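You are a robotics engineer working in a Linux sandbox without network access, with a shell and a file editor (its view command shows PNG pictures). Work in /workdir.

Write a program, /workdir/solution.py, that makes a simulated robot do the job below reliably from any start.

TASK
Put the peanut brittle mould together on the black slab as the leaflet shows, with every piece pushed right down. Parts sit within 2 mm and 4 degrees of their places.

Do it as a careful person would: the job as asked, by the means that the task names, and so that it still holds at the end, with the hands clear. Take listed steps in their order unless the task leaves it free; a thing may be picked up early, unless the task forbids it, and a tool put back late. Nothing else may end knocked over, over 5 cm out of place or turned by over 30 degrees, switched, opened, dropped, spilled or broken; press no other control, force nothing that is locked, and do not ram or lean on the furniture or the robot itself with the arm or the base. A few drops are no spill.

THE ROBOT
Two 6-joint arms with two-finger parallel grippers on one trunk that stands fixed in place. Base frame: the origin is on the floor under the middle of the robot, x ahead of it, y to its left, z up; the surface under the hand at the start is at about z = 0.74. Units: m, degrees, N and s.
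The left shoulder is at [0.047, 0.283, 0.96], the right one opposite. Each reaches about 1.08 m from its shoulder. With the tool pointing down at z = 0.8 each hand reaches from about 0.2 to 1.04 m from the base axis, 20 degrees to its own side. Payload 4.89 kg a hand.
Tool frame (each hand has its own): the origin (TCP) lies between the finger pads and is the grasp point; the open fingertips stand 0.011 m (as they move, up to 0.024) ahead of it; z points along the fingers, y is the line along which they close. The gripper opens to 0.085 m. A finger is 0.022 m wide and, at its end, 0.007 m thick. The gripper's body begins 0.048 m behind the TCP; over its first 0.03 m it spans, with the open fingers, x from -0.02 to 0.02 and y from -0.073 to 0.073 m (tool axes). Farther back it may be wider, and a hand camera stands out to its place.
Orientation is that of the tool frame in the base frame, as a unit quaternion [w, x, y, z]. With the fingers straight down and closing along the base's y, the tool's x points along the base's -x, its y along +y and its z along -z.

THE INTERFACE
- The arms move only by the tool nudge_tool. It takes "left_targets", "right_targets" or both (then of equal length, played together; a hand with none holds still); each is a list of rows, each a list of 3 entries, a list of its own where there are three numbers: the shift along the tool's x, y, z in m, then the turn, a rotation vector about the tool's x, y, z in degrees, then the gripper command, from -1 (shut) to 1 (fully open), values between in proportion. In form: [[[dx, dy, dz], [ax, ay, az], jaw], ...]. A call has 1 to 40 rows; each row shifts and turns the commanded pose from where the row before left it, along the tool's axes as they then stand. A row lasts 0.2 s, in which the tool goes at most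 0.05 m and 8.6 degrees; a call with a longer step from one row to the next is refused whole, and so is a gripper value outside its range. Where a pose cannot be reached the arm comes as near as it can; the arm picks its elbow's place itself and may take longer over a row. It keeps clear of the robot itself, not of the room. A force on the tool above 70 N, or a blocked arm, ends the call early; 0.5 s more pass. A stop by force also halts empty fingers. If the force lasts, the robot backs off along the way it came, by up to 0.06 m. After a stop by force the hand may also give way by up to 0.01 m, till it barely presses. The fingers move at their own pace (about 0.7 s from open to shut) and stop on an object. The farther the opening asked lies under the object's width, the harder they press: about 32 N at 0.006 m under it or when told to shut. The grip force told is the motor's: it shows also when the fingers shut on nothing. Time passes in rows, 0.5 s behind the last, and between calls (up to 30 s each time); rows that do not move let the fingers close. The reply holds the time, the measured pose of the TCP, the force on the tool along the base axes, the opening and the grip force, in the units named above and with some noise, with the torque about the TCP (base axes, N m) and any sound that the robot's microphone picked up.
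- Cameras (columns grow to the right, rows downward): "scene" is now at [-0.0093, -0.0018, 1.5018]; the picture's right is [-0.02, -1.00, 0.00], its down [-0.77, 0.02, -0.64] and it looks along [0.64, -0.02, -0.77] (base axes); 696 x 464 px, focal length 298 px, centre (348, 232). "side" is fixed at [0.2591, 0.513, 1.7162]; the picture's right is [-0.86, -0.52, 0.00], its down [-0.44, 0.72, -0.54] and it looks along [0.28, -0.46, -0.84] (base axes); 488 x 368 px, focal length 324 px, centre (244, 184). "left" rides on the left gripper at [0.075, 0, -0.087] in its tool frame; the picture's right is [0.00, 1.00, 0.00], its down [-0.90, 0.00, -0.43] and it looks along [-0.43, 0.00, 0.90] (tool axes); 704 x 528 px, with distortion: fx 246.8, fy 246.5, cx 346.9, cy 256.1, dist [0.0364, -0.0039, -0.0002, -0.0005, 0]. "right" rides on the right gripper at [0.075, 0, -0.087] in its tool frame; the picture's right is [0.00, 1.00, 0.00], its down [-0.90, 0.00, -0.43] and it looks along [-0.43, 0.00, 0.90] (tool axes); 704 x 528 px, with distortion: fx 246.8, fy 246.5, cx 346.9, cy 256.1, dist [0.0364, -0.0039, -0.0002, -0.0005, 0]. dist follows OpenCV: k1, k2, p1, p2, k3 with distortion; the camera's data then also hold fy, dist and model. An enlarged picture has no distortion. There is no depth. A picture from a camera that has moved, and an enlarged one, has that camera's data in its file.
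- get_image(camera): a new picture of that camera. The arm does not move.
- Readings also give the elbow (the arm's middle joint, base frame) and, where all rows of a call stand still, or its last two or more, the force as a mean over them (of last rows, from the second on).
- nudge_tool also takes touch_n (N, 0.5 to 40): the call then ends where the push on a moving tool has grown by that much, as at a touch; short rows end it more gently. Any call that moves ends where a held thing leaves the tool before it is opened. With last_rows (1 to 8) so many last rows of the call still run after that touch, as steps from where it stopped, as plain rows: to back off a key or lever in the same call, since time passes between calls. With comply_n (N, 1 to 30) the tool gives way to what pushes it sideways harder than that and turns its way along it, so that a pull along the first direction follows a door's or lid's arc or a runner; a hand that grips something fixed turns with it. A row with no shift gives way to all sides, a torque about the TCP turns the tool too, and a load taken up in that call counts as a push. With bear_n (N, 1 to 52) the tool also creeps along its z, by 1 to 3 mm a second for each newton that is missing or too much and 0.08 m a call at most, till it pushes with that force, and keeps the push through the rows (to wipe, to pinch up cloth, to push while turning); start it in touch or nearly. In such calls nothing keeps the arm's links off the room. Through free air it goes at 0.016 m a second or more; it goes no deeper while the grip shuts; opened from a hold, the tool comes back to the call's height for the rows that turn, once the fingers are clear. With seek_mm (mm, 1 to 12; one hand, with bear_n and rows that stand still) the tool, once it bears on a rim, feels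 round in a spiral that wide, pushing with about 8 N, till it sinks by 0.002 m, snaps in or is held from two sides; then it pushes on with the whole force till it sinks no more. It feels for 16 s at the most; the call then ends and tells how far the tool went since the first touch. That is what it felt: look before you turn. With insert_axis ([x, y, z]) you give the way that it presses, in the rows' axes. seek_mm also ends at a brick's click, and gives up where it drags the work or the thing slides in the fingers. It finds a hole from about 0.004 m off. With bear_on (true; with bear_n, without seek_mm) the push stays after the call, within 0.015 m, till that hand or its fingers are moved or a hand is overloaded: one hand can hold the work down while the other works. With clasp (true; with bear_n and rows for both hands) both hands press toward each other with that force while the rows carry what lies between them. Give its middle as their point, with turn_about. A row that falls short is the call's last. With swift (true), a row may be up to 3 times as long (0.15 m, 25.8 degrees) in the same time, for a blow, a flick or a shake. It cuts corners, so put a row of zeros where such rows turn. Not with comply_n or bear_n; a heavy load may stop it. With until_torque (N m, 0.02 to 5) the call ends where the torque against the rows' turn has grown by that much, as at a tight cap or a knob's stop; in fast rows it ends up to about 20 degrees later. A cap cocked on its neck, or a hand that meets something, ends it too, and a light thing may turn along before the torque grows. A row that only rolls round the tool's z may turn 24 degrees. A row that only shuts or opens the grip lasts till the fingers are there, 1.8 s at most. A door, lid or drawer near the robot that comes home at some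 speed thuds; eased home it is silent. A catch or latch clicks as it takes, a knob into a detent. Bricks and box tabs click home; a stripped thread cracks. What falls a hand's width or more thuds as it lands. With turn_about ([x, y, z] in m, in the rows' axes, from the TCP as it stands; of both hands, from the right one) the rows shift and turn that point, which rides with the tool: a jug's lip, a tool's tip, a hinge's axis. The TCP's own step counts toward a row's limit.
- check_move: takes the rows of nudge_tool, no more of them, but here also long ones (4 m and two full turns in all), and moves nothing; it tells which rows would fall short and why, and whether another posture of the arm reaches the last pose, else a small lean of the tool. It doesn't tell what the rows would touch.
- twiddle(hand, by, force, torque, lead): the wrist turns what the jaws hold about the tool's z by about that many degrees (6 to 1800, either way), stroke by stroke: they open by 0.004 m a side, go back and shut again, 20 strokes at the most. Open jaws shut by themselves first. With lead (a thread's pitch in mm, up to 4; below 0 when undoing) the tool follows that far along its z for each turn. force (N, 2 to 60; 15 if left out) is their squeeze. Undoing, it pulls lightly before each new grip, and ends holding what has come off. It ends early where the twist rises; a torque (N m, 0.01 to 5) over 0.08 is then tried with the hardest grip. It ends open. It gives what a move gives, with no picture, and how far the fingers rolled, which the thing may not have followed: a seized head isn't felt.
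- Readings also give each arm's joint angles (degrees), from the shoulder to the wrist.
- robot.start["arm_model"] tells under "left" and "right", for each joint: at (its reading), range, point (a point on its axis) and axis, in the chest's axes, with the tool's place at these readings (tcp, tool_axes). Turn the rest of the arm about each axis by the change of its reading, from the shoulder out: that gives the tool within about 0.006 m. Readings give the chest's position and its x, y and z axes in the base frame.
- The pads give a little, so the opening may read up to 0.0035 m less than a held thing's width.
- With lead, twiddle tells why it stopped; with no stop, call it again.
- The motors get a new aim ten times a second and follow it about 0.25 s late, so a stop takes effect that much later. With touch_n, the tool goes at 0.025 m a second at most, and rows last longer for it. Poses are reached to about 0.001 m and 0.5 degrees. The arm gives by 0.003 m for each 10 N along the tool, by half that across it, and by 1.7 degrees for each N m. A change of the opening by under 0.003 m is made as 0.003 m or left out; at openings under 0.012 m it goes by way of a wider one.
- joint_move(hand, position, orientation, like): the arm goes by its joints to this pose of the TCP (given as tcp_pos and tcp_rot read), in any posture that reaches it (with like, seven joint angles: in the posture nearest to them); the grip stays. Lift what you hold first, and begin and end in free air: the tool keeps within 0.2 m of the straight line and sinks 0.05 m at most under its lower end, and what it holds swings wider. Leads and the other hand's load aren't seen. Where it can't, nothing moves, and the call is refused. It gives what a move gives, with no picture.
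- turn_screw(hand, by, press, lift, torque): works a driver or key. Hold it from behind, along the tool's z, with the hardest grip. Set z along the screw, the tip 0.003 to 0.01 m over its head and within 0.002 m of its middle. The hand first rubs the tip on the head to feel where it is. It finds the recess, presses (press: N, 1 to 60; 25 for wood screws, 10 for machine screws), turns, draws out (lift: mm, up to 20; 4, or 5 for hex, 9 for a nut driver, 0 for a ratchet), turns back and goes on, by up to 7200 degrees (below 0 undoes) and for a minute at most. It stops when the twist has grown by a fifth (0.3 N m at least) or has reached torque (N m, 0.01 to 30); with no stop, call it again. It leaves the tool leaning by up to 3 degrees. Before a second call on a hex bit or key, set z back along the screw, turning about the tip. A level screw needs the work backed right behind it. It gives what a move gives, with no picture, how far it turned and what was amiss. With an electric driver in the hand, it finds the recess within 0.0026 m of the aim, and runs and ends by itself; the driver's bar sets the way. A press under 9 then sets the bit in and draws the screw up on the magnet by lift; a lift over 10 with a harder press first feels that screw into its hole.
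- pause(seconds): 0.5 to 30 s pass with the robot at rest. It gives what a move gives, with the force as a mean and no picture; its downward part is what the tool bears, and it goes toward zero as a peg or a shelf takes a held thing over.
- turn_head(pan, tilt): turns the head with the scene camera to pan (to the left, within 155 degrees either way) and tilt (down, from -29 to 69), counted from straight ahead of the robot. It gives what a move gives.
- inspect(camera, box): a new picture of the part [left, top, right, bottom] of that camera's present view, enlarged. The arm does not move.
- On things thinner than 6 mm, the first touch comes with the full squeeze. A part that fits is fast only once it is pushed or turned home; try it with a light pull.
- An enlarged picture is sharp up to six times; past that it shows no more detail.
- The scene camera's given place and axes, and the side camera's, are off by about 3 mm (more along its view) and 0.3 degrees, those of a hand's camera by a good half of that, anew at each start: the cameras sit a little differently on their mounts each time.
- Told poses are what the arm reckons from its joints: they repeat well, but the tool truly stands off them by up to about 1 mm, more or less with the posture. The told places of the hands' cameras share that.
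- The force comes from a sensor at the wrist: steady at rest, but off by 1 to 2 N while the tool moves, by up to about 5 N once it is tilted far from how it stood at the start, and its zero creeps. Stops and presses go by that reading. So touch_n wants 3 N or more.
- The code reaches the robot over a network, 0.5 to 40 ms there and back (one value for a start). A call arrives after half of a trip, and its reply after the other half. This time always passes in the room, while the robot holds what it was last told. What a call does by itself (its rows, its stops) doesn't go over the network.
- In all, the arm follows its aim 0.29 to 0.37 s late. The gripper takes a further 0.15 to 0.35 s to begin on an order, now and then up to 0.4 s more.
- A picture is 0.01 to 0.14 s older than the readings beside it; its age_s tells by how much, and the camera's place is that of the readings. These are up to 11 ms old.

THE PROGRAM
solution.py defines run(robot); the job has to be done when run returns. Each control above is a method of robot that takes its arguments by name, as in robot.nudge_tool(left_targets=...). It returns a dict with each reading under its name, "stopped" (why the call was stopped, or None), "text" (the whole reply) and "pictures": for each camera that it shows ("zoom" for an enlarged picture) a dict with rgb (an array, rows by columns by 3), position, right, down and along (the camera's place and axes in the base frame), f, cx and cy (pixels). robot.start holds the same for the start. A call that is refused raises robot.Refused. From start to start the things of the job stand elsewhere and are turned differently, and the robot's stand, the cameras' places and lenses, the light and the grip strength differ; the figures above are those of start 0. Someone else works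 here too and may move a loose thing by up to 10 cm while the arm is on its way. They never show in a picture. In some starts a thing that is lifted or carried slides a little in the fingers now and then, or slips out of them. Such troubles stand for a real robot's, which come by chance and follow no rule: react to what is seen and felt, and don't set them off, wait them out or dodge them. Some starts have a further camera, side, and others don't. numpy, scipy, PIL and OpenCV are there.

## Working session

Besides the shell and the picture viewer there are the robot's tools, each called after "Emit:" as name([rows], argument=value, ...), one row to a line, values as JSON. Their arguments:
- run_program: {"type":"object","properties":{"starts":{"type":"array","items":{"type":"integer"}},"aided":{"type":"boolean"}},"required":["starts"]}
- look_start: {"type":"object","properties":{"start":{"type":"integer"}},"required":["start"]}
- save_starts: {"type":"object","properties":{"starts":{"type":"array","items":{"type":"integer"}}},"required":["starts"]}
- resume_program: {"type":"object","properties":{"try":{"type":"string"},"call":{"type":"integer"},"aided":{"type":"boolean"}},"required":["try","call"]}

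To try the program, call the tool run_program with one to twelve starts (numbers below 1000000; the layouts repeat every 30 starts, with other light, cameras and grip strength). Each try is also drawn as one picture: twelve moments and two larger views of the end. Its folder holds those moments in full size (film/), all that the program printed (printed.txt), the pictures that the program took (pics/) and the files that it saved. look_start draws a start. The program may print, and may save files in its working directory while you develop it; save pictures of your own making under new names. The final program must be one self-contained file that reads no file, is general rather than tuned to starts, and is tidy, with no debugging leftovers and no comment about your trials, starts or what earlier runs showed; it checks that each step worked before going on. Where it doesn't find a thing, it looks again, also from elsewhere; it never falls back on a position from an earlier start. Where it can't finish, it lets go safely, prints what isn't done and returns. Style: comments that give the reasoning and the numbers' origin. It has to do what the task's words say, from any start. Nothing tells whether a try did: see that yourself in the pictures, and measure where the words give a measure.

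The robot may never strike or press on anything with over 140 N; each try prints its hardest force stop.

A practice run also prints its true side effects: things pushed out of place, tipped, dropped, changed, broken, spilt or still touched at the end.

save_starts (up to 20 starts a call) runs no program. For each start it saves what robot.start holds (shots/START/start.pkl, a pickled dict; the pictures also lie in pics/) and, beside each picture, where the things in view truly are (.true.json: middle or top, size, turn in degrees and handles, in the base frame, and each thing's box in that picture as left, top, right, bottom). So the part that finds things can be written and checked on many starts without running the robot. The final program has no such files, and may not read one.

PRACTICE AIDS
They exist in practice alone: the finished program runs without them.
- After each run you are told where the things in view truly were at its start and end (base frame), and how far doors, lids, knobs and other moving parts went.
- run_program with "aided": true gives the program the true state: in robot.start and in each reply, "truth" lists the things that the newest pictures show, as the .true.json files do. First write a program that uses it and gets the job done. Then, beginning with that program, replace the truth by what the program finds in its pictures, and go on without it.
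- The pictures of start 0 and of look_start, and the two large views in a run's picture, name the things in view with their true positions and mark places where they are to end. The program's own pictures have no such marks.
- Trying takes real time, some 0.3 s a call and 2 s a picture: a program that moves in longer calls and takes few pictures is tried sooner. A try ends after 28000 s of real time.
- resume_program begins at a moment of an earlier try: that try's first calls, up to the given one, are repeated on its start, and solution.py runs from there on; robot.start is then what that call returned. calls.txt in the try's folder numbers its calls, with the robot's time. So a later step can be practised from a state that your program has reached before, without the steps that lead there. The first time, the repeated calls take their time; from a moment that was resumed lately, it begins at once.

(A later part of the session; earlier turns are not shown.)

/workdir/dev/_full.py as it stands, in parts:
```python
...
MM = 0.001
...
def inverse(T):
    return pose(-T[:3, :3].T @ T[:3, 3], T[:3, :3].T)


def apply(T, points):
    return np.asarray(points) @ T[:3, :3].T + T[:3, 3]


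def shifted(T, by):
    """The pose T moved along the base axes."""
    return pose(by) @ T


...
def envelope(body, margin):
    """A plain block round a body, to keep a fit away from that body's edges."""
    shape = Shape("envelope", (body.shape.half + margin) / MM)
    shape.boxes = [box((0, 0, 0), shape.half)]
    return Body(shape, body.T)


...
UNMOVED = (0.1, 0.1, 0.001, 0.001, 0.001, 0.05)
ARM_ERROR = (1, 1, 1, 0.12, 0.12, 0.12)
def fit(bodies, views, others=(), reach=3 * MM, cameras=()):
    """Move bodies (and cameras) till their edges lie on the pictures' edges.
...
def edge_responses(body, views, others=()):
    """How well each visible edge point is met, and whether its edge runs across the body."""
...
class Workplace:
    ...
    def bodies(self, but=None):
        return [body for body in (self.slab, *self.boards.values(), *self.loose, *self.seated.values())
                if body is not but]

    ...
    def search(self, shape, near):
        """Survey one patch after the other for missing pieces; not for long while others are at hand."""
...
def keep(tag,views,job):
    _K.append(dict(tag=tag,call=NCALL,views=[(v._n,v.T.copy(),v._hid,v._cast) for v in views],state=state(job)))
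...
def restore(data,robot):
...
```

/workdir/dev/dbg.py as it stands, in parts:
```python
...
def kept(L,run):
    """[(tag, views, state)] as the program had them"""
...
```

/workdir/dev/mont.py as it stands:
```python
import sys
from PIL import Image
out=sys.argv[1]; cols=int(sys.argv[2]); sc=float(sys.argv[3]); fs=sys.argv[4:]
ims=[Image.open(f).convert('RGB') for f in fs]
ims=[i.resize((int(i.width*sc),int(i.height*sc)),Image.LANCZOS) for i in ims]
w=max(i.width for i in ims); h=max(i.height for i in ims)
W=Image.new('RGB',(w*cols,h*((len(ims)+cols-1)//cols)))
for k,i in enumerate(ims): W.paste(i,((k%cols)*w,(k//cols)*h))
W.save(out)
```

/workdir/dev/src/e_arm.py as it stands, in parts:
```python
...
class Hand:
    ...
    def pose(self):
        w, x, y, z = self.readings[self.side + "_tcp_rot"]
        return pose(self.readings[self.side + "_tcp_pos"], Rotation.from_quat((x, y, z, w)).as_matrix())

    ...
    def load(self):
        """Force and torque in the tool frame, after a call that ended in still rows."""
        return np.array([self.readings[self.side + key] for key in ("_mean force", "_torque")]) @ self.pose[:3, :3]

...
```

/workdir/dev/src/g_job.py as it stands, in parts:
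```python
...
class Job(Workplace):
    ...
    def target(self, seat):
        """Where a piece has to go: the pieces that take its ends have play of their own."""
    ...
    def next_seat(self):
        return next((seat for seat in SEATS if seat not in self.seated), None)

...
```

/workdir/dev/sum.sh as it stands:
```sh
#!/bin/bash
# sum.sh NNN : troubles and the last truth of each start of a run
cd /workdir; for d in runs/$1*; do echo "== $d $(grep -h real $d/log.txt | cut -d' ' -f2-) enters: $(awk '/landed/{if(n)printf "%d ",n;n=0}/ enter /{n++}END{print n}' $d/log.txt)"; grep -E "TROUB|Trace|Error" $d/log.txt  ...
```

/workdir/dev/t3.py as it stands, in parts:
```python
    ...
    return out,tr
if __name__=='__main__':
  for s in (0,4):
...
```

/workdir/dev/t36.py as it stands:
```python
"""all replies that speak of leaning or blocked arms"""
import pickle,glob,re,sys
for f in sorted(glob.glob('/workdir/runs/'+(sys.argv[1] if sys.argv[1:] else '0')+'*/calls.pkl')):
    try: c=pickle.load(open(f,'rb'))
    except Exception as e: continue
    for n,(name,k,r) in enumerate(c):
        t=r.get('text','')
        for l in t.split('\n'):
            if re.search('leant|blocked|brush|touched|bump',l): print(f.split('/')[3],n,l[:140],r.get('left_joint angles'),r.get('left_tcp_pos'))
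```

```bash
cd /workdir; cp dev/final_064.py solution.py; dev/sum.sh 066 | cut -c1-150; python3 dev/t36.py 066; awk -F'[][]' '$2>=247 && $2<=345' runs/066_start119/log.txt | cut -c1-170 | head -60; sed -n 255,285p runs/065_start119/calls.txt | tr '\n' ';'
```

```text
== runs/066_start119 real 2424 cpu 38 sim 1358.2 enters: 1 1 1 1 2 2 1 1 1 1 1
TRUE [0.671, -0.01] r0(0 -0 0 t0) r1(-0 0 0 t0) e2(0 -1 0 t0) e3(-1 -0 0 t1) l4(0 -0 0 t0) l5(-0 -0 0 t0) s6(-0 -1 0 t0) s7(0 0 0 t0) s8(0 -0 0 t0) s9
== runs/066_start200 real 2672 cpu 39 sim 1284.8 enters: 1 1 1 1 2 2 1 1 1 1 1
TRUE [0.598, 0.027] r0(-0 1 0 t0) r1(-1 0 0 t0) e2(0 1 0 t0) e3(-1 1 0 t1) l4(-1 0 0 t1) l5(-0 1 0 t0) s6(-1 1 0 t0) s7(-0 1 0 t0) s8(-0 1 0 t0) s9(-1
== runs/066_start203 real 2406 cpu 40 sim 1276.8 enters: 1 1 1 1 2 2 1 1 1 1 1
TRUE [0.649, 0.149] r0(-1 -0 0 t0) r1(-1 -0 0 t0) e2(-0 -0 0 t0) e3(-2 0 0 t2) l4(-1 -0 0 t0) l5(-1 1 0 t1) s6(-1 1 0 t0) s7(-1 1 0 t0) s8(-1 1 0 t0) 
== runs/066_start207 real 2704 cpu 36 sim 1321.5 enters: 1 1 1 1 2 2 1 1 4 1 1
TRUE [0.564, 0.086] r0(0 0 0 t0) r1(1 -0 0 t0) e2(1 0 0 t0) e3(-0 1 0 t2) l4(1 0 0 t1) l5(1 -0 0 t1) s6(1 1 0 t0) s7(1 -0 0 t0) s8(-0 1 0 t1) s9(0 1 0
== runs/066_start211 real 2309 cpu 51 sim 1355.6 enters: 1 1 1 1 2 2 1 1 1 1 1
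[34] TROUBLE the rail has slipped out of the fingers
[185] TROUBLE the end wall has slipped out of the fingers
[288] TROUBLE the long divider has slipped out of the fingers
[331] TROUBLE the long divider is not where it was
TRUE [0.563, 0.095] r0(-1 0 0 t0) r1(-1 -0 0 t0) e2(-1 -0 0 t0) e3(-1 0 0 t2) l4(-0 0 0 t1) l5(-1 -0 0 t1) s6(-1 0 0 t0) s7(-1 1 0 t0) s8(-1 -0 0 t1) 
== runs/066_start214 real 2366 cpu 60 sim 1343.4 enters: 1 1 1 1 1 3 1 1 1 1 1
[306] TROUBLE the short divider has slipped out of the fingers
[325] TROUBLE the fingers did not get the short divider
TRUE [0.598, -0.035] r0(-0 0 0 t0) r1(-1 -0 0 t180) e2(0 0 0 t0) e3(-0 -0 0 t2) l4(-0 -0 0 t1) l5(-1 -0 0 t2) s6(-0 -0 0 t1) s7(-0 0 0 t0) s8(0 -0 0 t
== runs/066_start217 real 2138 cpu 40 sim 1236.2 enters: 1 1 1 1 2 2 1 1 1 1 1
TRUE [0.641, 0.133] r0(-1 0 0 t0) r1(-0 -0 0 t0) e2(0 -0 0 t0) e3(-1 0 0 t0) l4(-0 0 0 t0) l5(0 -0 0 t1) s6(-0 0 0 t0) s7(-0 1 0 t0) s8(-1 0 0 t0) s9(
== runs/066_start220 real 2996 cpu 42 sim 1539.2 enters: 1 1 1 1 2 2 1 1 1 1 1
[354] TROUBLE the fingers did not get the short divider
TRUE [0.599, 0.094] r0(-0 1 0 t0) r1(0 1 0 t0) e2(0 0 0 t0) e3(-0 2 0 t0) l4(-0 1 0 t0) l5(0 1 0 t0) s6(-0 1 0 t0) s7(0 1 0 t0) s8(0 1 0 t0) s9(0 2 0 
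== runs/066_start223 real 2711 cpu 43 sim 1332.4 enters: 1 1 1 1 2 2 1 1 1 1 1
[283] TROUBLE the short divider has slipped out of the fingers
TRUE [0.58, 0.025] r0(-0 1 0 t0) r1(0 1 0 t0) e2(0 1 0 t0) e3(-0 1 0 t1) l4(0 1 0 t1) l5(-0 1 0 t1) s6(-0 1 0 t1) s7(-0 1 0 t1) s8(-0 1 0 t0) s9(0 1 0
== runs/066_start228 real 2074 cpu 36 sim 1145.8 enters: 1 1 1 1 2 2 1 1 1 1 1
TRUE [0.626, 0.126] r0(-0 1 0 t0) r1(-1 1 0 t0) e2(1 1 0 t1) e3(-1 0 0 t0) l4(-0 0 0 t0) l5(-0 1 0 t0) s6(-0 1 0 t0) s7(-0 1 0 t1) s8(0 1 0 t1) s9(0 1
[249]    hold 0 left [252] sank 0.1 [  1.9   0.9 -44.3] 2
[255]    pressed 3 -0.5 -0.6
[259]    hold 1 left [262] sank 0.3 [  2.5   1.  -43.7] 2
[265]    pressed 3 0.8 -0.6
[269]    pressed 3 -0.3 -0.4
[273]    hold 0 right [276] sank 0.1 [  2.9  -1.7 -44.8] 2
[279]    pressed 2 0.4 -0.3
[283]    hold 1 right [286] sank 0.0 [  3.4  -1.  -44.4] 2
[289]    pressed 2 -0.3 -0.2
[293]    hold 0 left [296] sank 0.1 [  2.    0.8 -44.2] 2
[299]    pressed 3 -0.4 -0.5
[304] mould [0.83 0.86] r(0.6 0.0|0.69) r(0.6 0.0|0.78) e(0.4 0.0|0.72) e(0.3 0.0|0.70)
[304]    TRUE [0.67, -0.01] r0(-0 -0 0 t0) r1(0 0 0 t0) e2(1 -0 0 t0) e3(-1 0 0 t0)
[304] choose left long divider  [674.7 213.  763. ] yaw   -9.65 pitch  0.17 roll  -0.28 cost 2.6 hold [-27.   0.  19.] [ 0.  0. -1.] 0.019 False
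[306]    measure [306] long divider  [674.  213.3 762.6] yaw   -9.64 pitch  0.64 roll   0.24 moved [-0.7  0.2 -0.4] [0.76 0.58 0.95]
[308]    measure [308] long divider  [674.  213.6 762.7] yaw   -9.61 pitch  0.62 roll   0.61 moved [0.  0.2 0.2] [0.75 0.59 0.95]
[311]    shut 0.0033 [-0.0272  0.0002  0.0193]
[312]    weight [ 0.4 -0.2  1.2]
[314]    line up: arm [-2.35 -2.76 -0.8 ] [-0.17  0.07  0.08] met 0.7
[314]       in hand [ 0.26 -0.01  0.93] [0.   0.07 0.1 ] [0.7  0.33]
[317]    landed [  5.8   6.6 -27.9] [ 0.01  0.02 -0.01] true [28, 56] 
[321]    enter [-0.3  0.5  1.5] [ 0.8  0.2 -0.4] -0.2 true [26, 55] 
[326]    enter [-0.5  0.1  2. ] [-0.1  0.2 -0.3] 0.5 true [25, 54] 
[327]    astride [ -0.4  -0.2 -25.8] [0.3, 1.5, 1.2] true [25, 54] 
[328]    pushed to 0.5 [-2.3, 1.7, 9.4] true [0, 30] 
[334]    pressed 4 0.9 -0.6
[338]    pressed 4 -0.2 -0.3
[341] mould [0.84 0.85] r(0.4 0.0|0.68) r(0.4 0.0|0.78) e(0.5 0.0|0.56) e(0.2 0.0|0.69) l(0.8 0.0|0.46)
[341]    TRUE [0.67, -0.01] r0(-0 -0 0 t0) r1(0 -0 0 t0) e2(1 -0 0 t2) e3(-1 0 0 t0) l4(-0 -0 0 t3)
[341] choose left long divider  [681.8 256.6 763.4] yaw   -9.59 pitch  0.34 roll  -0.35 cost 3.0 hold [-27.   0.  19.] [ 0.  0. -1.] 0.019 False
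[343]    measure [343] long divider  [680.2 257.1 764. ] yaw   -9.57 pitch  0.28 roll   0.21 moved [-1.7  0.2  0.6] [0.78 0.6  0.95]
[345]    measure [345] long divider  [680.2 257.1 764.1] yaw   -9.60 pitch  0.24 roll   0.76 moved [-0.  -0.   0.1] [0.78 0.58 0.95]
255 577.3 s nudge_tool;256 581.6 s nudge_tool;257 581.6 s inspect;258 583.5 s nudge_tool;259 585.4 s nudge_tool;260 588.3 s nudge_tool;261 589.1 s nudge_tool;262 590.8 s nudge_tool;263 592.1 s nudge_tool;264 593.8 s nudge_tool;265 597.4 s nudge_tool;266 601.0 s nudge_tool;267 604.6 s nudge_tool;268 608.2 s nudge_tool;269 609.0 s nudge_tool;270 611.2 s nudge_tool;271 612.6 s nudge_tool;272 614.0 s nudge_tool;273 615.6 s nudge_tool;274 619.2 s nudge_tool;275 622.8 s nudge_tool;276 625.0 s nudge_tool;277 626.2 s nudge_tool;278 629.6 s nudge_tool;279 633.0 s nudge_tool;280 636.5 s nudge_tool;281 638.1 s nudge_tool;282 639.9 s nudge_tool;283 644.1 s nudge_tool;284 651.1 s nudge_tool;285 653.8 s nudge_tool;
```

```bash
cd /workdir; python3 - <<'EOF'
import glob,re,json
from PIL import Image
d='runs/065_start119'
calls=[l.split() for l in open(d+'/calls.txt')]
ins=[int(c[0]) for c in calls if c[3]=='inspect']
fs=sorted(glob.glob(d+'/pics/*_zoom.json'),key=lambda f:int(re.search(r'/(\d+)_zoom',f)[1]))
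m=dict(zip(ins,fs))
for n in ins:
    if 200<n<380: print(n,m[n][-14:],[round(x,4) for x in json.load(open(m[n]))['position']])
EOF
ls runs/065_start119/pics | sed -n 1,6p; ls runs/065_start119/pics | wc -l; sed -n 285,312p runs/065_start119/calls.txt | tr '\n' ';'; grep -n "def slide_to_end" -A32 dev/src/*.py | cut -d- -f3- | cut -c1-125
```

```text
215 /255_zoom.json [0.6491, -0.0089, 1.0156]
217 /257_zoom.json [0.5734, 0.2311, 0.9895]
219 /259_zoom.json [0.5716, 0.2307, 0.9045]
225 /266_zoom.json [0.6931, -0.0984, 0.9261]
247 /289_zoom.json [0.6524, -0.0093, 1.0157]
249 /291_zoom.json [0.5809, 0.2747, 0.9888]
251 /293_zoom.json [0.5787, 0.2762, 0.9069]
257 /300_zoom.json [0.6498, -0.0986, 0.9227]
311 /357_zoom.json [0.5657, -0.0691, 1.158]
313 /360_zoom.json [0.5638, 0.0459, 1.1045]
315 /362_zoom.json [0.6186, -0.0989, 1.1037]
317 /364_zoom.json [0.6758, -0.0203, 1.118]
319 /366_zoom.json [0.6472, 0.0957, 1.0113]
321 /368_zoom.json [0.6466, 0.0997, 0.9288]
331 /378_zoom.json [0.5625, -0.0675, 1.1557]
333 /381_zoom.json [0.545, -0.024, 1.1052]
335 /383_zoom.json [0.6872, -0.0807, 1.1036]
337 /385_zoom.json [0.6509, 0.0481, 1.111]
339 /387_zoom.json [0.647, -0.1066, 0.9999]
341 /389_zoom.json [0.6438, -0.1033, 0.916]
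354 /403_zoom.json [0.6463, 0.0811, 0.9259]
376 /426_zoom.json [0.6474, -0.0096, 1.0212]
378 /428_zoom.json [0.5989, -0.2562, 0.9864]
000_left.json
000_left.png
000_right.json
000_right.png
000_scene.json
000_scene.png
158
285 653.8 s nudge_tool;286 654.6 s nudge_tool;287 658.0 s nudge_tool;288 661.6 s nudge_tool;289 662.4 s nudge_tool;290 665.7 s nudge_tool;291 669.2 s nudge_tool;292 670.0 s nudge_tool;293 672.5 s nudge_tool;294 680.6 s nudge_tool;295 683.4 s nudge_tool;296 684.2 s nudge_tool;297 686.8 s nudge_tool;298 692.5 s nudge_tool;299 695.0 s nudge_tool;300 695.8 s nudge_tool;301 699.1 s nudge_tool;302 702.6 s nudge_tool;303 703.4 s nudge_tool;304 706.7 s nudge_tool;305 710.2 s nudge_tool;306 711.0 s nudge_tool;307 712.4 s nudge_tool;308 714.4 s nudge_tool;309 717.5 s nudge_tool;310 721.3 s nudge_tool;311 721.3 s inspect;312 723.8 s nudge_tool;dev/src/d_find.py:111:def slide_to_end(piece, view):
    """Shift a held piece lengthwise till its end under the camera is where the picture darkens most."""
    out = np.sign(apply(inverse(piece.T), view.eye)[0]) * piece.T[:3, 0]
    shifts = np.arange(-20, 20.1, 0.25)[:, None] * MM * out
    # A wooden end face is as bright as the top, so there the edge that seems farthest out counts.
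    heights = np.array((1, -1) if piece.shape.wooden else (1,)) * HEIGHT / 2
    edges = piece.centre + piece.shape.half[0] * out + np.outer(heights, piece.T[:3, 2])
    edge = max(edges, key=lambda edge: unit(edge - view.eye) @ out)
    # In red, wood stands out from the slab; in blue, steel from both.
    light = view.at(view.rgb, view.project(edge + shifts)[0])[:, 0 if piece.shape.wooden else 2]
    fall = light[:-4] - light[4:]
    if fall.max() > 0.15 * light[0]:
        piece.T = shifted(piece.T, shifts[2 + fall.argmax()])


def square_up(body):
    """The roll of a thin piece shows poorly; within a few degrees of a face, it rests on that face."""
    off = wrap(heading(body.T[2, 2:0:-1]), 90)
    if abs(off) < 8:
        body.T = body.T @ pose(R=turn(-off * X))
    return abs(off) < 8


def material(body, views, others=()):
    """How much of the body has its material's colour.  Steel mirrors, so only its top counts."""
    shares = []
    grid = np.column_stack([np.linspace(-0.92, 0.92, 20), np.tile((0.5, -0.5), 10), np.tile((0.5, -0.5), 10)])
    for view in views:
        for axis, side in itertools.product((1, 2), (-1, 1)):
            normal = side * body.T[:3, axis]
            if normal @ unit(view.eye - body.centre) > 0.3 and (body.shape.wooden or normal[2] > 0.7):
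                points = apply(body.T, np.where(np.arange(3) == axis, side, grid) * body.shape.half)
                uv = view.project(points[~hidden(points, view.eye, others)])[0]
```

```bash
cd /workdir; p=runs/065_start119/pics; python3 dev/mont.py /tmp/m119.png 3 0.8 $p/266_zoom.png $p/300_zoom.png $p/403_zoom.png $p/293_zoom.png $p/360_zoom.png $p/364_zoom.png
```

```text
(no output)
```

View /tmp/m119.png

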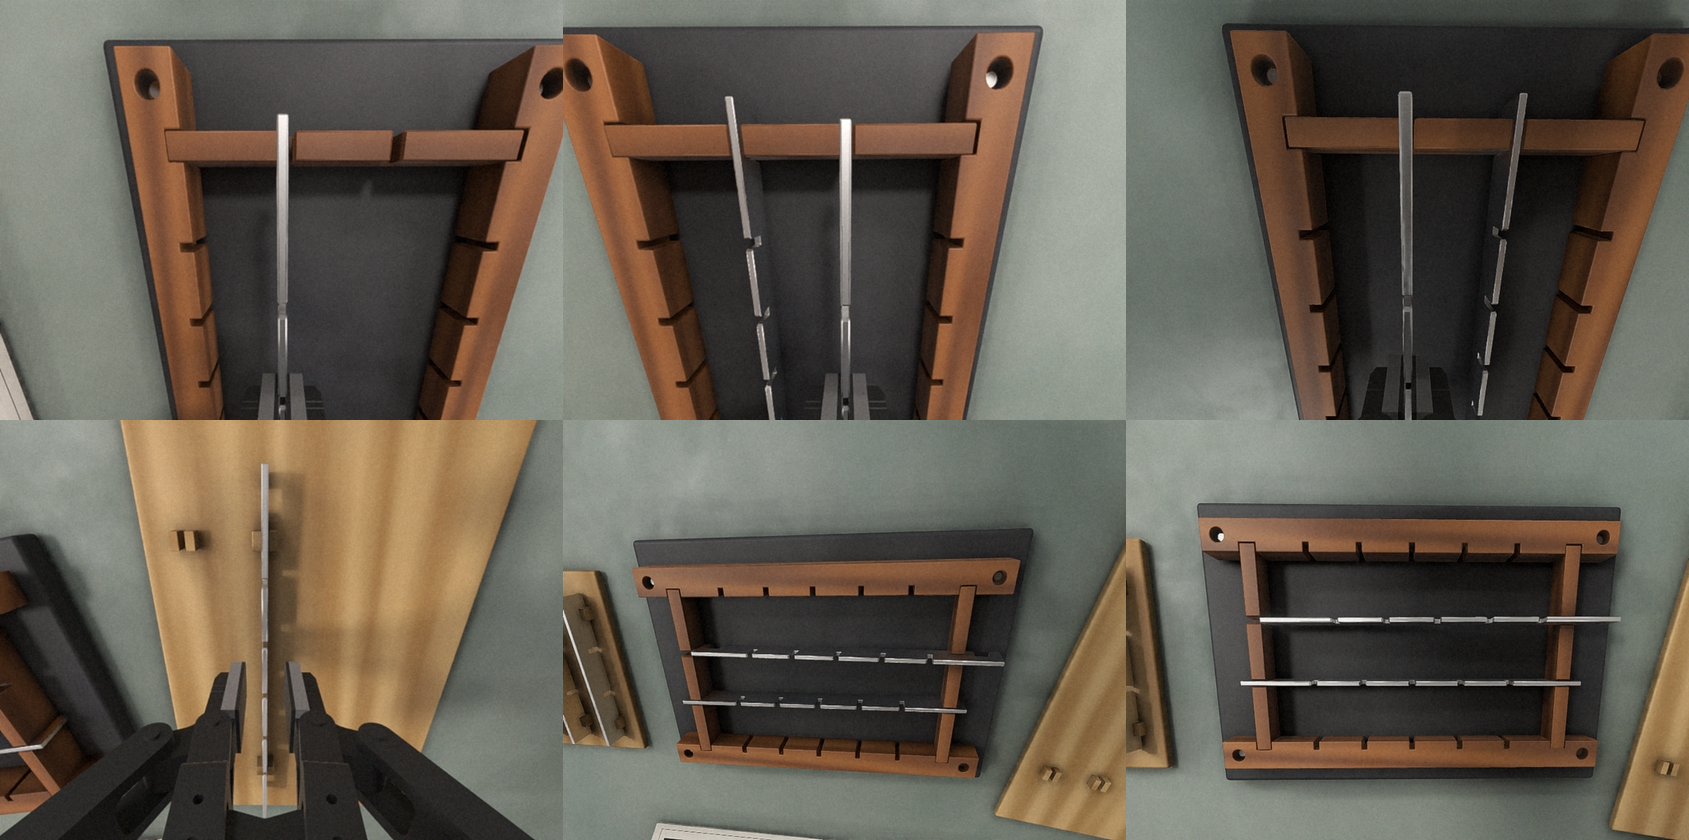

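```bash
cd /workdir; cat > solution.py <<'EOF'
def run(robot):
    s = robot.start
    print({k: v for k, v in s.items() if k.startswith('left') and 'joint' not in k}, s.get('stopped'))
    r = robot.get_image(camera='left')
    for t in r.get('truth', []):
        if 'long' in t['name'] or 'wall' in t['name']:
            print(t['name'], t['centre'], t.get('tilt'), t.get('foot_top_z'))
EOF
```

```text
(no output)
```

Emit:
resume_program(try="065_start119", call=260, aided=true)

```text
start 119: the program ran to its end; ended at 588 s after 1 calls; force stops 1, the hardest at 70 N; side effects: mould long a is still touched; picture: runs/067_start119/film.png
truly, at the start (base frame, m): stone slab middle [0.668, -0.01, 0.759], turned -90.0 degrees; grooved rail middle [0.711, 0.415, 0.76], turned -169.0 degrees; grooved rail middle [0.688, 0.304, 0.764], turned 170.0 degrees; long divider middle [0.68, 0.257, 0.764], turned -10.0 degrees; long divider middle [0.673, 0.213, 0.764], turned -10.0 degrees; end wall middle [0.709, -0.558, 0.754], turned -9.0 degrees; end wall middle [0.729, -0.508, 0.745], turned -170.0 degrees; short divider middle [0.675, -0.227, 0.764], turned -1.0 degrees; short divider middle [0.675, -0.266, 0.764], turned -1.0 degrees; short divider middle [0.674, -0.305, 0.764], turned -1.0 degrees; short divider middle [0.674, -0.344, 0.764], turned -1.0 degrees; short divider middle [0.673, -0.383, 0.764], turned -1.0 degrees; divider board middle [0.674, -0.347, 0.75], turned -91.0 degrees; rail board middle [0.685, 0.286, 0.75], turned -100.0 degrees
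truly, at the end (base frame, m): stone slab middle [0.669, -0.01, 0.759], turned -90.0 degrees; grooved rail middle [0.596, -0.01, 0.772], turned 90.0 degrees; grooved rail middle [0.742, -0.01, 0.772], turned -90.0 degrees; long divider middle [0.638, 0.0, 0.8], turned 90.0 degrees; long divider middle [0.69, -0.01, 0.772], turned 90.0 degrees; end wall middle [0.669, 0.098, 0.772], turned 0.0 degrees; end wall middle [0.67, -0.118, 0.772], turned 0.0 degrees; short divider middle [0.675, -0.227, 0.764], turned -1.0 degrees; short divider middle [0.675, -0.266, 0.764], turned -1.0 degrees; short divider middle [0.674, -0.305, 0.764], turned -1.0 degrees; short divider middle [0.674, -0.344, 0.764], turned -1.0 degrees; short divider middle [0.673, -0.383, 0.764], turned -1.0 degrees; leaflet middle [0.967, -0.017, 0.873], turned -91.0 degrees; rail board middle [0.686, 0.289, 0.75], turned -100.0 degrees; divider board middle [0.674, -0.347, 0.75], turned -91.0 degrees; napkin middle [0.457, -0.729, 0.755], its own corners [[0.482, -0.704, 0.74], [0.526, -0.764, 0.759], [0.469, -0.86, 0.741], [0.345, -0.639, 0.741]], 38% lying open
{'left_tcp_pos': [0.6383, -0.0277, 0.8192], 'left_tcp_rot': [-0.001, 0.709, -0.705, -0.004], 'left_wrist_force': [-0.5, 0.3, 1.4], 'left_torque': [-0.08, -0.02, 0.02], 'left_finger_gap': 0.003, 'left_grasp_force': 21.1, 'left_elbow': [0.314, 0.2811, 1.2711]} stopped in row 12 (left hand): the force on the tool changed by as much as was asked; the commanded pose now lies on the row's line, as far along as the tool got
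long divider [0.638, 0.0, 0.8] 0 [0.786, 0.814]
long divider [0.69, -0.01, 0.772] 2 [0.758, 0.786]
end wall [0.669, 0.098, 0.772] 1 [0.758, 0.786]
end wall [0.67, -0.118, 0.772] 2 [0.758, 0.786]
```

```bash
cd /workdir; cp dev/final_064.py solution.py
```

```text
(no output)
```

```bash
cd /workdir; grep -n "beside" dev/src/b_shapes.py dev/src/f_job.py; grep -n "^SEATS" -B14 -A12 dev/src/b_shapes.py; grep -h "line up" runs/06[46]_*/log.txt | sed 's/.*arm \[//; s/\].*met//' | python3 -c "
import sys,numpy as np
a=np.array([[float(x) for x in l.split()] for l in sys.stdin]); print(len(a),a.mean(0).round(2),a.std(0).round(2),np.abs(a).max(0))"; grep -h "line up" runs/066_start119/log.txt
```

```text
dev/src/f_job.py:13:    meets its guides.  It stands on them if it is `beside` its place: in mm, along and across.
dev/src/f_job.py:16:    def __init__(self, shape, x, y, yaw, bearer, rim, beside):
dev/src/f_job.py:17:        self.shape, self.bearer, self.rim, self.beside = shape, bearer, rim, np.array([*beside, 0]) * MM
dev/src/f_job.py:173:        """Where the free table ends, seen from `over` or from beside that; places count from the slab."""
220 [-0.41 -0.51 -0.63  0.68] [0.75 0.91 0.54 0.11] [2.82 2.99 2.13 0.95]
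[35]    line up: arm [-0.13  0.17 -1.22] [-0.02 -0.03  0.02] met 0.89
[61]    line up: arm [-1.68 -0.7   0.21] [-0.03  0.07 -0.02] met 0.57
[88]    line up: arm [-1.75 -0.11 -0.53] [0.06 0.1  0.08] met 0.77
[148]    line up: arm [ 1.29 -1.66 -0.57] [-0.07 -0.08 -0.09] met 0.7
[314]    line up: arm [-2.35 -2.76 -0.8 ] [-0.17  0.07  0.08] met 0.7
[351]    line up: arm [-2.82  0.41 -0.97] [0.15 0.12 0.04] met 0.66
[384]    line up: arm [-2.28 -0.87 -0.72] [0.07 0.   0.13] met 0.6
[415]    line up: arm [-0.02 -1.23 -0.81] [0.12 0.15 0.01] met 0.62
[441]    line up: arm [ 0.26 -1.31 -0.84] [0.07 0.03 0.  ] met 0.64
[467]    line up: arm [ 0.16 -1.08 -1.03] [ 0.03  0.11 -0.03] met 0.64
[493]    line up: arm [-0.16 -1.   -0.66] [ 0.01 -0.03 -0.04] met 0.64
```

```bash
cd /workdir; sed -n 8,40p dev/src/f_job.py; grep -n "def check_mould" -A28 dev/src/f_job.py | cut -d- -f2- ; grep -n "^UNMOVED\|^ARM_ERROR\|^SURVEYED" dev/src/*.py; sed -n '/^\[15[0-9]\]/,/^\[249\]/p' runs/066_start119/log.txt | cut -c1-140 | grep -v "hold" | head -30
```

```text
class Seat:
    """A piece's place on the slab.

    `bearer` is the kind of piece whose notches take its two ends, and `rim` the height at which it
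    meets its guides.  It stands on them if it is `beside` its place: in mm, along and across.
    """

    def __init__(self, shape, x, y, yaw, bearer, rim, beside):
        self.shape, self.bearer, self.rim, self.beside = shape, bearer, rim, np.array([*beside, 0]) * MM
        self.T = pose((x, y, SLAB.half[2] + HEIGHT / 2), turn(Z * yaw))


# The leaflet's order.  A rail's grooves are on its +y side, so these yaws turn them inward.
SEATS = ([Seat(RAIL, 0, side * PIN_Y, yaw, None, PIN_HEIGHT, (7, 0)) for side, yaw in ((1, 180), (-1, 0))]
         + [Seat(WALL, x, 0, 90, RAIL, HEIGHT, (0, 6)) for x in (-WALL_X, WALL_X)]
         + [Seat(LONG, 0, y, 0, WALL, HEIGHT, (6, 7)) for y in (LONG_Y, -LONG_Y)]
         + [Seat(SHORT, x, 0, 90, RAIL, HEIGHT, (0, 6)) for x in SHORT_XS])


def twins(shape):
    """The turns after which a piece looks the same."""
    return np.eye(4), pose(R=turn((Y if shape is RAIL else Z) * 180))


def patch(centre, half):
    """The corners of a level rectangle, to frame a picture."""
    return centre + CORNERS[::2] * (*half, 0)


class Workplace:
    """What is known to be on the table, how to move among it and how to look at it."""

257:    def check_mould(self, views):
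        """Measure the mould anew; returns the seats that look empty or whose pieces are off."""
        keep('mould', views, self)
        self.follow_slab([self.slab.T], views, 6 * MM)
        for seat, body in self.seated.items():
            body.T = self.slab.T @ seat.T
        fit([(self.slab, UNMOVED)] + [(body, SEATED) for body in self.seated.values()], views, self.bodies(),
            3 * MM, [(view, ARM_ERROR) for view in views])
        log('mould', np.round(support(self.slab, views, self.bodies()), 2), *['%s(%.1f %.1f|%.2f)' % (b.shape.name[0], *np.array(self.misfit(b, s)) / MM, support(b, views, self.bodies())[0]) for s, b in self.seated.items()])
        return [seat for seat, body in self.seated.items()
                if not self.shows(body, views) or self.misfit(body, seat)[0] > 2.8 * MM]
dev/src/c_vision.py:137:SURVEYED = (3, 2, 2, 0.5, 1, 1.5)
dev/src/c_vision.py:139:UNMOVED = (0.1, 0.1, 0.001, 0.001, 0.001, 0.05)
dev/src/c_vision.py:140:ARM_ERROR = (1, 1, 1, 0.12, 0.12, 0.12)
[151]    landed [ -0.2   5.5 -25.1] [-0.18  0.19  0.09] true [28, 56] 
[155]    enter [ 0.1 -0.5  2.4] [-0.3  0.1  0.1] 0.3 true [26, 54] 
[156]    pushed to -0.1 [-0.5, 2.2, 8.8] true [0, 28] g4:29 e2:32 
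[161]    pressed 3 -0.0 -0.0
[172]    pressed 2 1.7 -0.3
[175]    pressed 2 -0.3 -0.3
[185]    pressed 2 3.9 2.0
[189]    pressed 2 2.3 2.0
[193]    pressed 2 2.2 2.0
[203]    pressed 3 0.6 -0.6
[207]    pressed 3 -0.7 -0.3
[217]    pressed 3 -0.5 -0.5
[227]    pressed 2 -0.3 -0.5
[237]    pressed 2 2.1 1.8
[241]    pressed 2 1.9 0.9
[245]    pressed 2 0.7 1.1
```

```bash
cd /workdir; cat dev/t16.py | head -40; grep -n "^def fit" -A62 dev/src/c_vision.py | cut -d- -f2-; grep -n "def follow_slab" -A22 dev/src/f_job.py | cut -d- -f2-
```

```text
"""restore a job snapshot offline: from t16 import *; job=get(run,call)"""
from dbg import *
import subprocess,importlib
src=''.join(open(f).read() for f in sorted(glob.glob('/workdir/dev/src/*.py')))+open('/workdir/dev/hook.py').read()
open('/workdir/dev/_full.py','w').write(src)
import _full as L
from _full import *
L.log=lambda *a,**k:print(*a,**k)
def get(run,call):
    return restore(pickle.load(open(f'/workdir/runs/{run}/snap.pkl','rb'))[call],None)
143:def fit(bodies, views, others=(), reach=3 * MM, cameras=()):
    """Move bodies (and cameras) till their edges lie on the pictures' edges.

    bodies are (body, sigma) pairs and cameras (view, sigma) pairs, with sigmas as above.
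    Each model point is drawn to all edge pixels within reach, ever more to the nearest.
    Returns the correction found for each camera.
    """
    movers, sigmas = zip(*bodies, *cameras)
    sigma = np.concatenate([np.r_[np.array(s[:3]) * MM, np.radians(s[3:])] for s in sigmas])
    first = [thing.T for thing in movers]
    state = np.zeros(len(sigma))
    scene = [*others, *(body for body, _ in bodies if body not in others)]
    widths = np.geomspace(reach / 2, 0.1 * MM, 7)
    for stage, width in enumerate(widths):
        if stage % 3 == 0:
            seen = [(i, view, *visible_edges(body, view, scene))
                    for i, (body, _) in enumerate(bodies) for view in views]
        terms = []
        for i, view, point, direction in seen:
            if not len(point):
                continue
            T = bodies[i][0].T
            world = apply(T, point)
            uv, normal, scale = view.locate(world, direction @ T[:3, :3].T)
            blur = np.hypot(width * scale, 0.6)
            steps = 1.5 * np.arange(-int(blur.max() * 1.7) - 1, int(blur.max() * 1.7) + 2)
            offset, suits = view.edge_near(uv[:, None] + steps[:, None] * normal[:, None], normal[:, None])
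            # How the pixel moves along the normal as the point moves: `pull`, in the base frame.
            pull = np.column_stack([normal, -((uv - view.middle) * normal).sum(1) / view.f])
            pull = scale[:, None] * pull @ view.T[:3, :3].T
            J = np.zeros((len(point), len(sigma)))
            blocks = [(i, T, 1)] + [(k, view.T, -1) for k, thing in enumerate(movers) if thing is view]
            for k, frame, sign in blocks:
                J[:, 6 * k:6 * k + 3] = sign * pull @ frame[:3, :3]
                J[:, 6 * k + 3:6 * k + 6] = sign * np.cross(world - frame[:3, 3], pull) @ frame[:3, :3]
            terms.append((J, offset + steps, suits * (np.abs(offset) <= 0.75), blur, 0.4 * MM * scale + 0.4))
        step = np.zeros(len(sigma))
        for _ in range(5):
            H, g = np.diag(sigma ** -2.0), -state / sigma ** 2
            for J, offset, suits, blur, noise in terms:
                share = suits * np.exp(-0.5 * ((offset - (J @ step)[:, None]) / blur[:, None]) ** 2)
                share /= (share.sum(1, keepdims=True) + 0.15) * noise[:, None] ** 2
                H += J.T @ (J * share.sum(1)[:, None])
                g += J.T @ (share * offset).sum(1)
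            step = np.linalg.solve(H, g)
        state += step
        changes = [pose(s[:3], turn(np.degrees(s[3:]))) for s in state.reshape(-1, 6)]
        for thing, T, change in zip(movers, first, changes):
            thing.T = T @ change
    return changes[len(bodies):]


def edge_responses(body, views, others=()):
    """How well each visible edge point is met, and whether its edge runs across the body."""
    responses, across = [np.zeros(0)], [np.zeros(0, bool)]
    for view in views:
        point, direction = visible_edges(body, view, others)
        uv, normal, scale = view.locate(apply(body.T, point), direction @ body.T[:3, :3].T)
        responses.append(view.response(uv, normal, np.hypot(0.35 * MM * scale, 0.7)))
        across.append(np.abs(direction[:, 0]) < 0.9)
    return np.concatenate(responses), np.concatenate(across)


139:    def follow_slab(self, guesses, views, reach):
        """Measure the slab from the guess that suits the views best; what is on it has gone along."""
        def measured(guess):
            slab = Body(SLAB, guess)
            mould = [Body(body.shape, guess @ inverse(self.slab.T) @ body.T) for body in self.seated.values()]
            fit([(slab, ON_TABLE)], views, [*self.boards.values(), *self.loose, *mould], reach)
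            for body in mould:
                body.T = slab.T @ inverse(guess) @ body.T
            return sum(sum(support(body, views, mould)) for body in [slab, *mould]), slab, mould

        _, self.slab, mould = max(map(measured, guesses), key=lambda result: result[0])
        for body, moved in zip(self.seated.values(), mould):
            body.T = moved.T

    def find_slab(self, hand):
        """From a wide view above it, which also shows the camera's colour cast: the slab is grey."""
        self.park(self.other(hand))
        hand.opening = FULL_GAP
        self.travel(hand, pose((*self.slab.centre[:2] + (-0.03, 0.06 * hand.outward), HIGH), DOWN), rest=2)
        view = hand.look(hidden_by=self.leaflet)
        found = find_plate(view, SLAB, blackness, self.slab.centre[:2], (0.3, 0.3)) or self.slab
        # An end wall cuts 40 mm off the black patch, so its middle may be off by that much.
        guesses = [self.slab.T] + [found.T @ pose(by * X) for by in (0, -0.02, 0.02, -0.04, 0.04)]
```

```bash
cd /workdir; cat > /tmp/e1.py <<'EOF'
import pickle,glob,numpy as np,sys
rows=[]
for d in sorted(glob.glob('/workdir/runs/06[46]_*')):
    c=pickle.load(open(d+'/calls.pkl','rb')); K=pickle.load(open(d+'/keep.pkl','rb'))
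    for k in K:
        if k['tag']!='line_up': continue
        sl=[t for n in range(k['call'],0,-1) for t in c[n][2].get('truth') or [] if t['name']=='stone slab'][0]
        e=(k['state']['slab'][1][:2,3]-sl['centre'][:2])*1000
        rows.append((np.linalg.norm(e),d[-12:],k['call'],len(k['state']['seated']),e.round(1)))
rows.sort(key=lambda r:-r[0])
for r in rows[:14]: print(round(r[0],1),*r[1:])
print(np.percentile([r[0] for r in rows],[50,90,99]))
EOF
python3 /tmp/e1.py
```

```text
2.6 066_start223 302 6 [1.5 2.1]
2.5 066_start223 252 5 [1.8 1.8]
2.4 064_start136 395 8 [2.2 1. ]
2.4 066_start119 61 1 [2.2 0.9]
2.4 066_start211 495 10 [2.  1.3]
2.4 /064_start86 318 6 [1.3 2. ]
2.3 066_start200 290 6 [1.8 1.4]
2.2 064_start136 295 5 [2.2 0.2]
2.2 064_start136 365 7 [2.1 0.8]
2.2 066_start119 441 8 [-0.6  2.1]
2.2 /064_start86 283 5 [1.3 1.8]
2.2 064_start136 263 4 [2.1 0.4]
2.1 066_start207 88 2 [1.5 1.5]
2.1 066_start119 493 10 [-0.5  2.1]
[1.30407225 2.01065377 2.39812283]
```

```bash
cd /workdir; cat dev/dbg.py | head -50; grep -ln "line_up" dev/t*.py; grep -n "^class View" -A32 dev/src/c_vision.py | cut -d- -f2-; grep -n "^def support" -A10 dev/src/c_vision.py | cut -d- -f2-; grep -n "def look" -A22 dev/src/e_arm.py | cut -d- -f2-; nproc
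```

```text
import pickle,glob,json,time,sys
from PIL import Image
sys.path.insert(0,'/workdir/dev')
from util import load
def lib(*names):
    src=''.join(open(f).read() for f in sorted(glob.glob('/workdir/dev/src/*.py')) if not names or f.split('/')[-1][0] in names)
    open('/workdir/dev/_lib.py','w').write(src); import _lib; return _lib
def overlay(L,view,bodies,scale=1,others=None,mask=True):
    np,cv2=L.np,L.cv2
    im=view.rgb.clip(0,255).astype(np.uint8)
    im=cv2.resize(im,None,fx=scale,fy=scale,interpolation=cv2.INTER_CUBIC)
    if mask:
        cs,_=cv2.findContours(cv2.resize(view.free,None,fx=scale,fy=scale,interpolation=0),cv2.RETR_LIST,cv2.CHAIN_APPROX_SIMPLE); cv2.drawContours(im,cs,-1,(0,128,255),1)
    for b in bodies:
        p,d=L.visible_edges(b,view,bodies if others is None else others)
        uv,n,sc=view.locate(L.apply(b.T,p),d@b.T[:3,:3].T); r=view.response(uv,n,np.hypot(.35e-3*sc,.7))
        for q,k in zip((uv+.5)*scale-.5,r):
            x,y=int(round(q[0])),int(round(q[1])); im[max(y-(scale>1),0):y+1,max(x-(scale>1),0):x+1]=(0,255,0) if k>.35 else (255,0,255)
    return im
def save(ims,cols,path='/workdir/pics/m0.png'):
    import numpy as np
    h=max(i.shape[0] for i in ims); w=max(i.shape[1] for i in ims); W=np.zeros((h*((len(ims)+cols-1)//cols),w*cols,3),np.uint8)
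    for k,i in enumerate(ims): W[k//cols*h:k//cols*h+i.shape[0],k%cols*w:k%cols*w+i.shape[1]]=i
    Image.fromarray(W).save(path)
def calls(run):
    """recorded calls with their pictures; each reply gets 'rd' = readings so far"""
    import numpy as np
    c=pickle.load(open(run+'/calls.pkl','rb')); fs=sorted(glob.glob(run+'/pics/*.png'),key=lambda f:(int(f.split('/')[-1].split('_')[0]),f)); rest=[f for f in fs if not f.split('/')[-1].startswith('000')]; rd={}
    rest=rest[len(rest)-sum(len(r['pictures']) for _,_,r in c[1:]):]
    for i,(n,k,r) in enumerate(c):
        rd={**rd,**r}; r['rd']=rd
        for cam,p in r['pictures'].items(): p['file']=f'{run}/pics/000_{cam}.png' if i==0 else rest.pop(0)
    return c
def pic(p):
    import numpy as np
    return {**p,'rgb':np.array(Image.open(p['file']).convert('RGB'))}
def show(L,b):
    R=b.T[:3,:3]; np=L.np
    return '%-13s %s yaw %7.2f pitch %5.2f roll %6.2f'%(b.shape.name,(b.centre*1000).round(1),L.heading(R[:,0]),np.degrees(np.arcsin(R[2,0])),np.degrees(np.arctan2(R[2,1],R[2,2])))
def kept(L,run):
    """[(tag, views, state)] as the program had them"""
    c=calls(run); out=[]
    for k in pickle.load(open(run+'/keep.pkl','rb')):
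        def make(more=(),k=k):
            vs=[]
            for n,T,hid,*cast in k["views"]:
                p=pic(next(iter(c[n][2]['pictures'].values())))
                vs.append(L.View(p,L.inverse(L.camera_pose(p))@T,hid+list(more),*cast))
            return vs
        out.append((k['tag'],make,k['state'],k['call']))
dev/t15.py
dev/t23.py
dev/t32.py
dev/t33.py
dev/t8.py
8:class View:
    """A picture without distortion, with its camera's pose and its edge pixels."""

    def __init__(self, picture, correction=np.eye(4), hidden_by=(), cast=1.0):
        self.T = camera_pose(picture) @ correction
        self.f, self.middle = picture["f"], np.array([picture["cx"], picture["cy"]]) - 0.5
        rgb = (np.asarray(picture["rgb"]) / cast).astype(np.float32)
        self.size = np.array(rgb.shape[1::-1])
        self.rgb = cv2.GaussianBlur(rgb, (0, 0), 1.0)
        self.free = np.zeros(rgb.shape[:2], np.uint8)
        self.free[3:-3, 3:-3] = 1
        for T, half in hidden_by:
            uv, depth = self.project(apply(T, CORNERS * (half + MM)))
            if (depth > 0.01).sum() > 2:
                cv2.fillConvexPoly(self.free, cv2.convexHull(uv[depth > 0.01].round().astype(np.int32)), 0)
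        self.find_edge_pixels()

    @property
    def eye(self):
        return self.T[:3, 3]

    def project(self, points):
        local = (points - self.eye) @ self.T[:3, :3]
        return self.middle + self.f * local[..., :2] / np.maximum(local[..., 2:], 1e-3), local[..., 2]

    def rays(self, uv):
        return unit(np.concatenate([(uv - self.middle) / self.f, np.ones_like(uv[..., :1])], -1)) @ self.T[:3, :3].T

    def at(self, image, uv):
        column, row = np.moveaxis(np.clip(np.rint(uv), 0, self.size - 1).astype(np.intp), -1, 0)
        return image[row, column]

    def find_edge_pixels(self):
206:def support(body, views, others=()):
    """The mean edge response along the body and across it."""
    response, across = edge_responses(body, views, others)
    return tuple(response[part].sum() / (part.sum() + 3) for part in (~across, across))


def blackness(rgb, valid):
    """Much darker than the table, which fills most of the picture, and not brown."""
    r, g, _ = np.moveaxis(np.log((rgb + 5) / np.median(rgb[valid] + 5, axis=0)), -1, 0)
    return np.clip((-g - 0.25) / 0.25, 0, 1) * np.clip((0.3 - (r - g)) / 0.1, 0, 1)

195:    def look(self, points=None, hidden_by=()):
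        hidden_by = [*hidden_by, *placed(self.pose, gripper_boxes(self.gap))]
        return View(self.picture(points), self.correction, hidden_by, self.cast)

    def calibrate(self):
        """The camera sits some 2 mm off its told place; the open pads show how, if they show."""
        pads = Body(PADS, self.pose)
        view = View(self.picture(envelope(pads, 0.008).corners))
        self.correction, = fit([(pads, FIXED)], [view], reach=6 * MM, cameras=[(view, (2, 2, 3, 0.05, 0.05, 0.15))])
        log('camera', self.side, (self.correction[:3, 3] / MM).round(1), np.round(support(pads, [view]), 2))
        return min(support(pads, [view])) > 0.45
2
```

```bash
cd /workdir/dev; sed -n 50,70p dbg.py; cat > t43.py <<'EOF'
"""how far off may the told camera be for the line-up's fit of the mould"""
from t16 import *
def cases(pattern):
    for d in sorted(glob.glob('/workdir/runs/'+pattern)):
        snaps=pickle.load(open(d+'/snap.pkl','rb'))
        for tag,make,state,call in kept(L,d):
            if tag=='line_up': yield d[-12:],call,make()[0],restore(snaps[call-1],None)
def old(view,mould,others):
    fit([(b,UNMOVED) for b in mould],[view],others,3*MM,[(view,ARM_ERROR)])
    return np.concatenate([edge_responses(b,[view],others)[0] for b in mould]).mean()
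def wide(view,mould,others):
    fit([(b,UNMOVED) for b in mould],[view],others,6*MM,[(view,(2,2,1,.12,.12,.12))])
    return np.concatenate([edge_responses(b,[view],others)[0] for b in mould]).mean()
def multi(view,mould,others,r=3):
    told=view.T; T0=[b.T for b in mould]; out=[]
    for s in [(0,0),(r,r),(r,-r),(-r,r),(-r,-r)]:
        view.T=shifted(told,np.array([*s,0])*MM)
        for b,T in zip(mould,T0): b.T=T
        out.append((old(view,mould,others)+0.02*(s==(0,0)),view.T,[b.T for b in mould]))
    m,view.T,Ts=max(out,key=lambda o:o[0])
    for b,T in zip(mould,Ts): b.T=T
    return m
if __name__=='__main__':
    rng=np.random.default_rng(0); res=[]
    for name,call,view,job in cases(sys.argv[1]):
        hand=next(h for h in job.hands if h.held); piece=hand.held; seat=job.next_seat()
        if seat.shape is not piece.shape: continue
        mould=list(job.seated.values()) if seat.bearer else [job.slab]
        piece.T=hand.pose@hand.grip if False else piece.T
        others=job.bodies()+[envelope(piece,2*MM)]
        T0=[b.T for b in mould]; told=view.T; tg=job.target(seat)[:3,3]
        def go(f,T):
            view.T=T
            for b,t in zip(mould,T0): b.T=t
            m=f(view,mould,others); return apply(inverse(view.T),tg),m,view.T
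        ref,m0,good=go(old,told); arm=good[:3,3]-told[:3,3]
        for r in (2,3,4,5,6):
            a=rng.uniform(0,2*np.pi); T=shifted(told,arm*(1,1,0)+r*MM*np.array([np.cos(a),np.sin(a),0]))
            row=[name,call,piece.shape.name,r,m0]
            for f in (old,wide,multi):
                t=time.process_time(); p,m,_=go(f,T); row+=[np.linalg.norm((good[:3,:3]@(p-ref))[:2])/MM,m,time.process_time()-t]
            res.append(row)
    pickle.dump(res,open('/tmp/t43_%s.pkl'%sys.argv[2],'wb'))
EOF
export OMP_NUM_THREADS=1 OPENBLAS_NUM_THREADS=1; python3 -c "import t16"; (timeout 560 python3 t43.py '066_start[12][01]*' a & sleep 3; timeout 560 python3 t43.py '064_start[158][368]*' b; wait) 2>&1 | tail; cat > /tmp/r43.py <<'EOF'
import pickle,glob,numpy as np
R=sum((pickle.load(open(f,'rb')) for f in glob.glob('/tmp/t43_*.pkl')),[])
for sh in ('rail','end wall','long divider','short divider'):
    for r in (2,3,4,5,6):
        a=np.array([x[4:] for x in R if x[2]==sh and x[3]==r])
        print(sh,r,len(a),' | '.join('bad %d unseen %d med %.2f t %.1f'%((a[:,k]>.8).sum(),((a[:,k]>.8)&(a[:,k+1]>=.4)).sum(),np.median(a[:,k]),a[:,k+2].mean()) for k in range(1,a.shape[1],3)))
EOF
python3 /tmp/r43.py
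```

```text
        out.append((k['tag'],make,k['state'],k['call']))
    return out
def body(L,d): return L.Body({s.name:s for s in (L.RAIL,L.WALL,L.LONG,L.SHORT,L.SLAB,L.RAIL_BOARD,L.DIVIDER_BOARD)}[d[0]],d[1].copy())
def truth(s):
    out={}
    for f in sorted(glob.glob(f'/workdir/shots/{s%30}/pics/*.true.json')):
        for t in json.load(open(f))['things']: out[(t['name'],tuple(t['centre']))]=t
    return list(out.values())
rail 2 28 bad 1 unseen 1 med 0.12 t 0.0 | bad 2 unseen 2 med 0.08 t 0.0 | bad 4 unseen 4 med 0.12 t 0.0
rail 3 28 bad 7 unseen 7 med 0.15 t 0.0 | bad 5 unseen 5 med 0.11 t 0.0 | bad 6 unseen 6 med 0.15 t 0.0
rail 4 28 bad 11 unseen 11 med 0.38 t 0.0 | bad 4 unseen 4 med 0.11 t 0.0 | bad 4 unseen 4 med 0.20 t 0.0
rail 5 28 bad 15 unseen 15 med 1.81 t 0.0 | bad 4 unseen 4 med 0.16 t 0.0 | bad 8 unseen 8 med 0.29 t 0.0
rail 6 28 bad 22 unseen 22 med 2.92 t 0.0 | bad 11 unseen 11 med 0.29 t 0.0 | bad 7 unseen 7 med 0.22 t 0.0
end wall 2 28 bad 0 unseen 0 med 0.04 t 0.0 | bad 0 unseen 0 med 0.02 t 0.0 | bad 0 unseen 0 med 0.04 t 0.1
end wall 3 28 bad 0 unseen 0 med 0.06 t 0.0 | bad 0 unseen 0 med 0.03 t 0.0 | bad 0 unseen 0 med 0.06 t 0.1
end wall 4 28 bad 0 unseen 0 med 0.08 t 0.0 | bad 0 unseen 0 med 0.03 t 0.0 | bad 0 unseen 0 med 0.08 t 0.1
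end wall 5 28 bad 11 unseen 3 med 0.14 t 0.0 | bad 0 unseen 0 med 0.04 t 0.0 | bad 0 unseen 0 med 0.09 t 0.1
end wall 6 28 bad 22 unseen 6 med 3.82 t 0.0 | bad 0 unseen 0 med 0.05 t 0.0 | bad 0 unseen 0 med 0.06 t 0.1
long divider 2 28 bad 0 unseen 0 med 0.02 t 0.0 | bad 0 unseen 0 med 0.02 t 0.1 | bad 0 unseen 0 med 0.02 t 0.2
long divider 3 28 bad 0 unseen 0 med 0.03 t 0.0 | bad 0 unseen 0 med 0.02 t 0.0 | bad 0 unseen 0 med 0.03 t 0.2
long divider 4 28 bad 0 unseen 0 med 0.04 t 0.0 | bad 0 unseen 0 med 0.02 t 0.1 | bad 0 unseen 0 med 0.04 t 0.2
long divider 5 28 bad 0 unseen 0 med 0.04 t 0.0 | bad 0 unseen 0 med 0.02 t 0.1 | bad 0 unseen 0 med 0.04 t 0.2
long divider 6 28 bad 2 unseen 0 med 0.06 t 0.0 | bad 0 unseen 0 med 0.02 t 0.1 | bad 0 unseen 0 med 0.06 t 0.2
short divider 2 70 bad 0 unseen 0 med 0.01 t 0.1 | bad 0 unseen 0 med 0.01 t 0.1 | bad 0 unseen 0 med 0.01 t 0.5
short divider 3 70 bad 0 unseen 0 med 0.02 t 0.1 | bad 0 unseen 0 med 0.01 t 0.1 | bad 0 unseen 0 med 0.02 t 0.5
short divider 4 70 bad 0 unseen 0 med 0.03 t 0.1 | bad 0 unseen 0 med 0.01 t 0.1 | bad 0 unseen 0 med 0.03 t 0.5
short divider 5 70 bad 0 unseen 0 med 0.04 t 0.1 | bad 0 unseen 0 med 0.01 t 0.1 | bad 0 unseen 0 med 0.04 t 0.5
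short divider 6 70 bad 10 unseen 1 med 0.05 t 0.1 | bad 0 unseen 0 med 0.02 t 0.1 | bad 0 unseen 0 med 0.04 t 0.5
```

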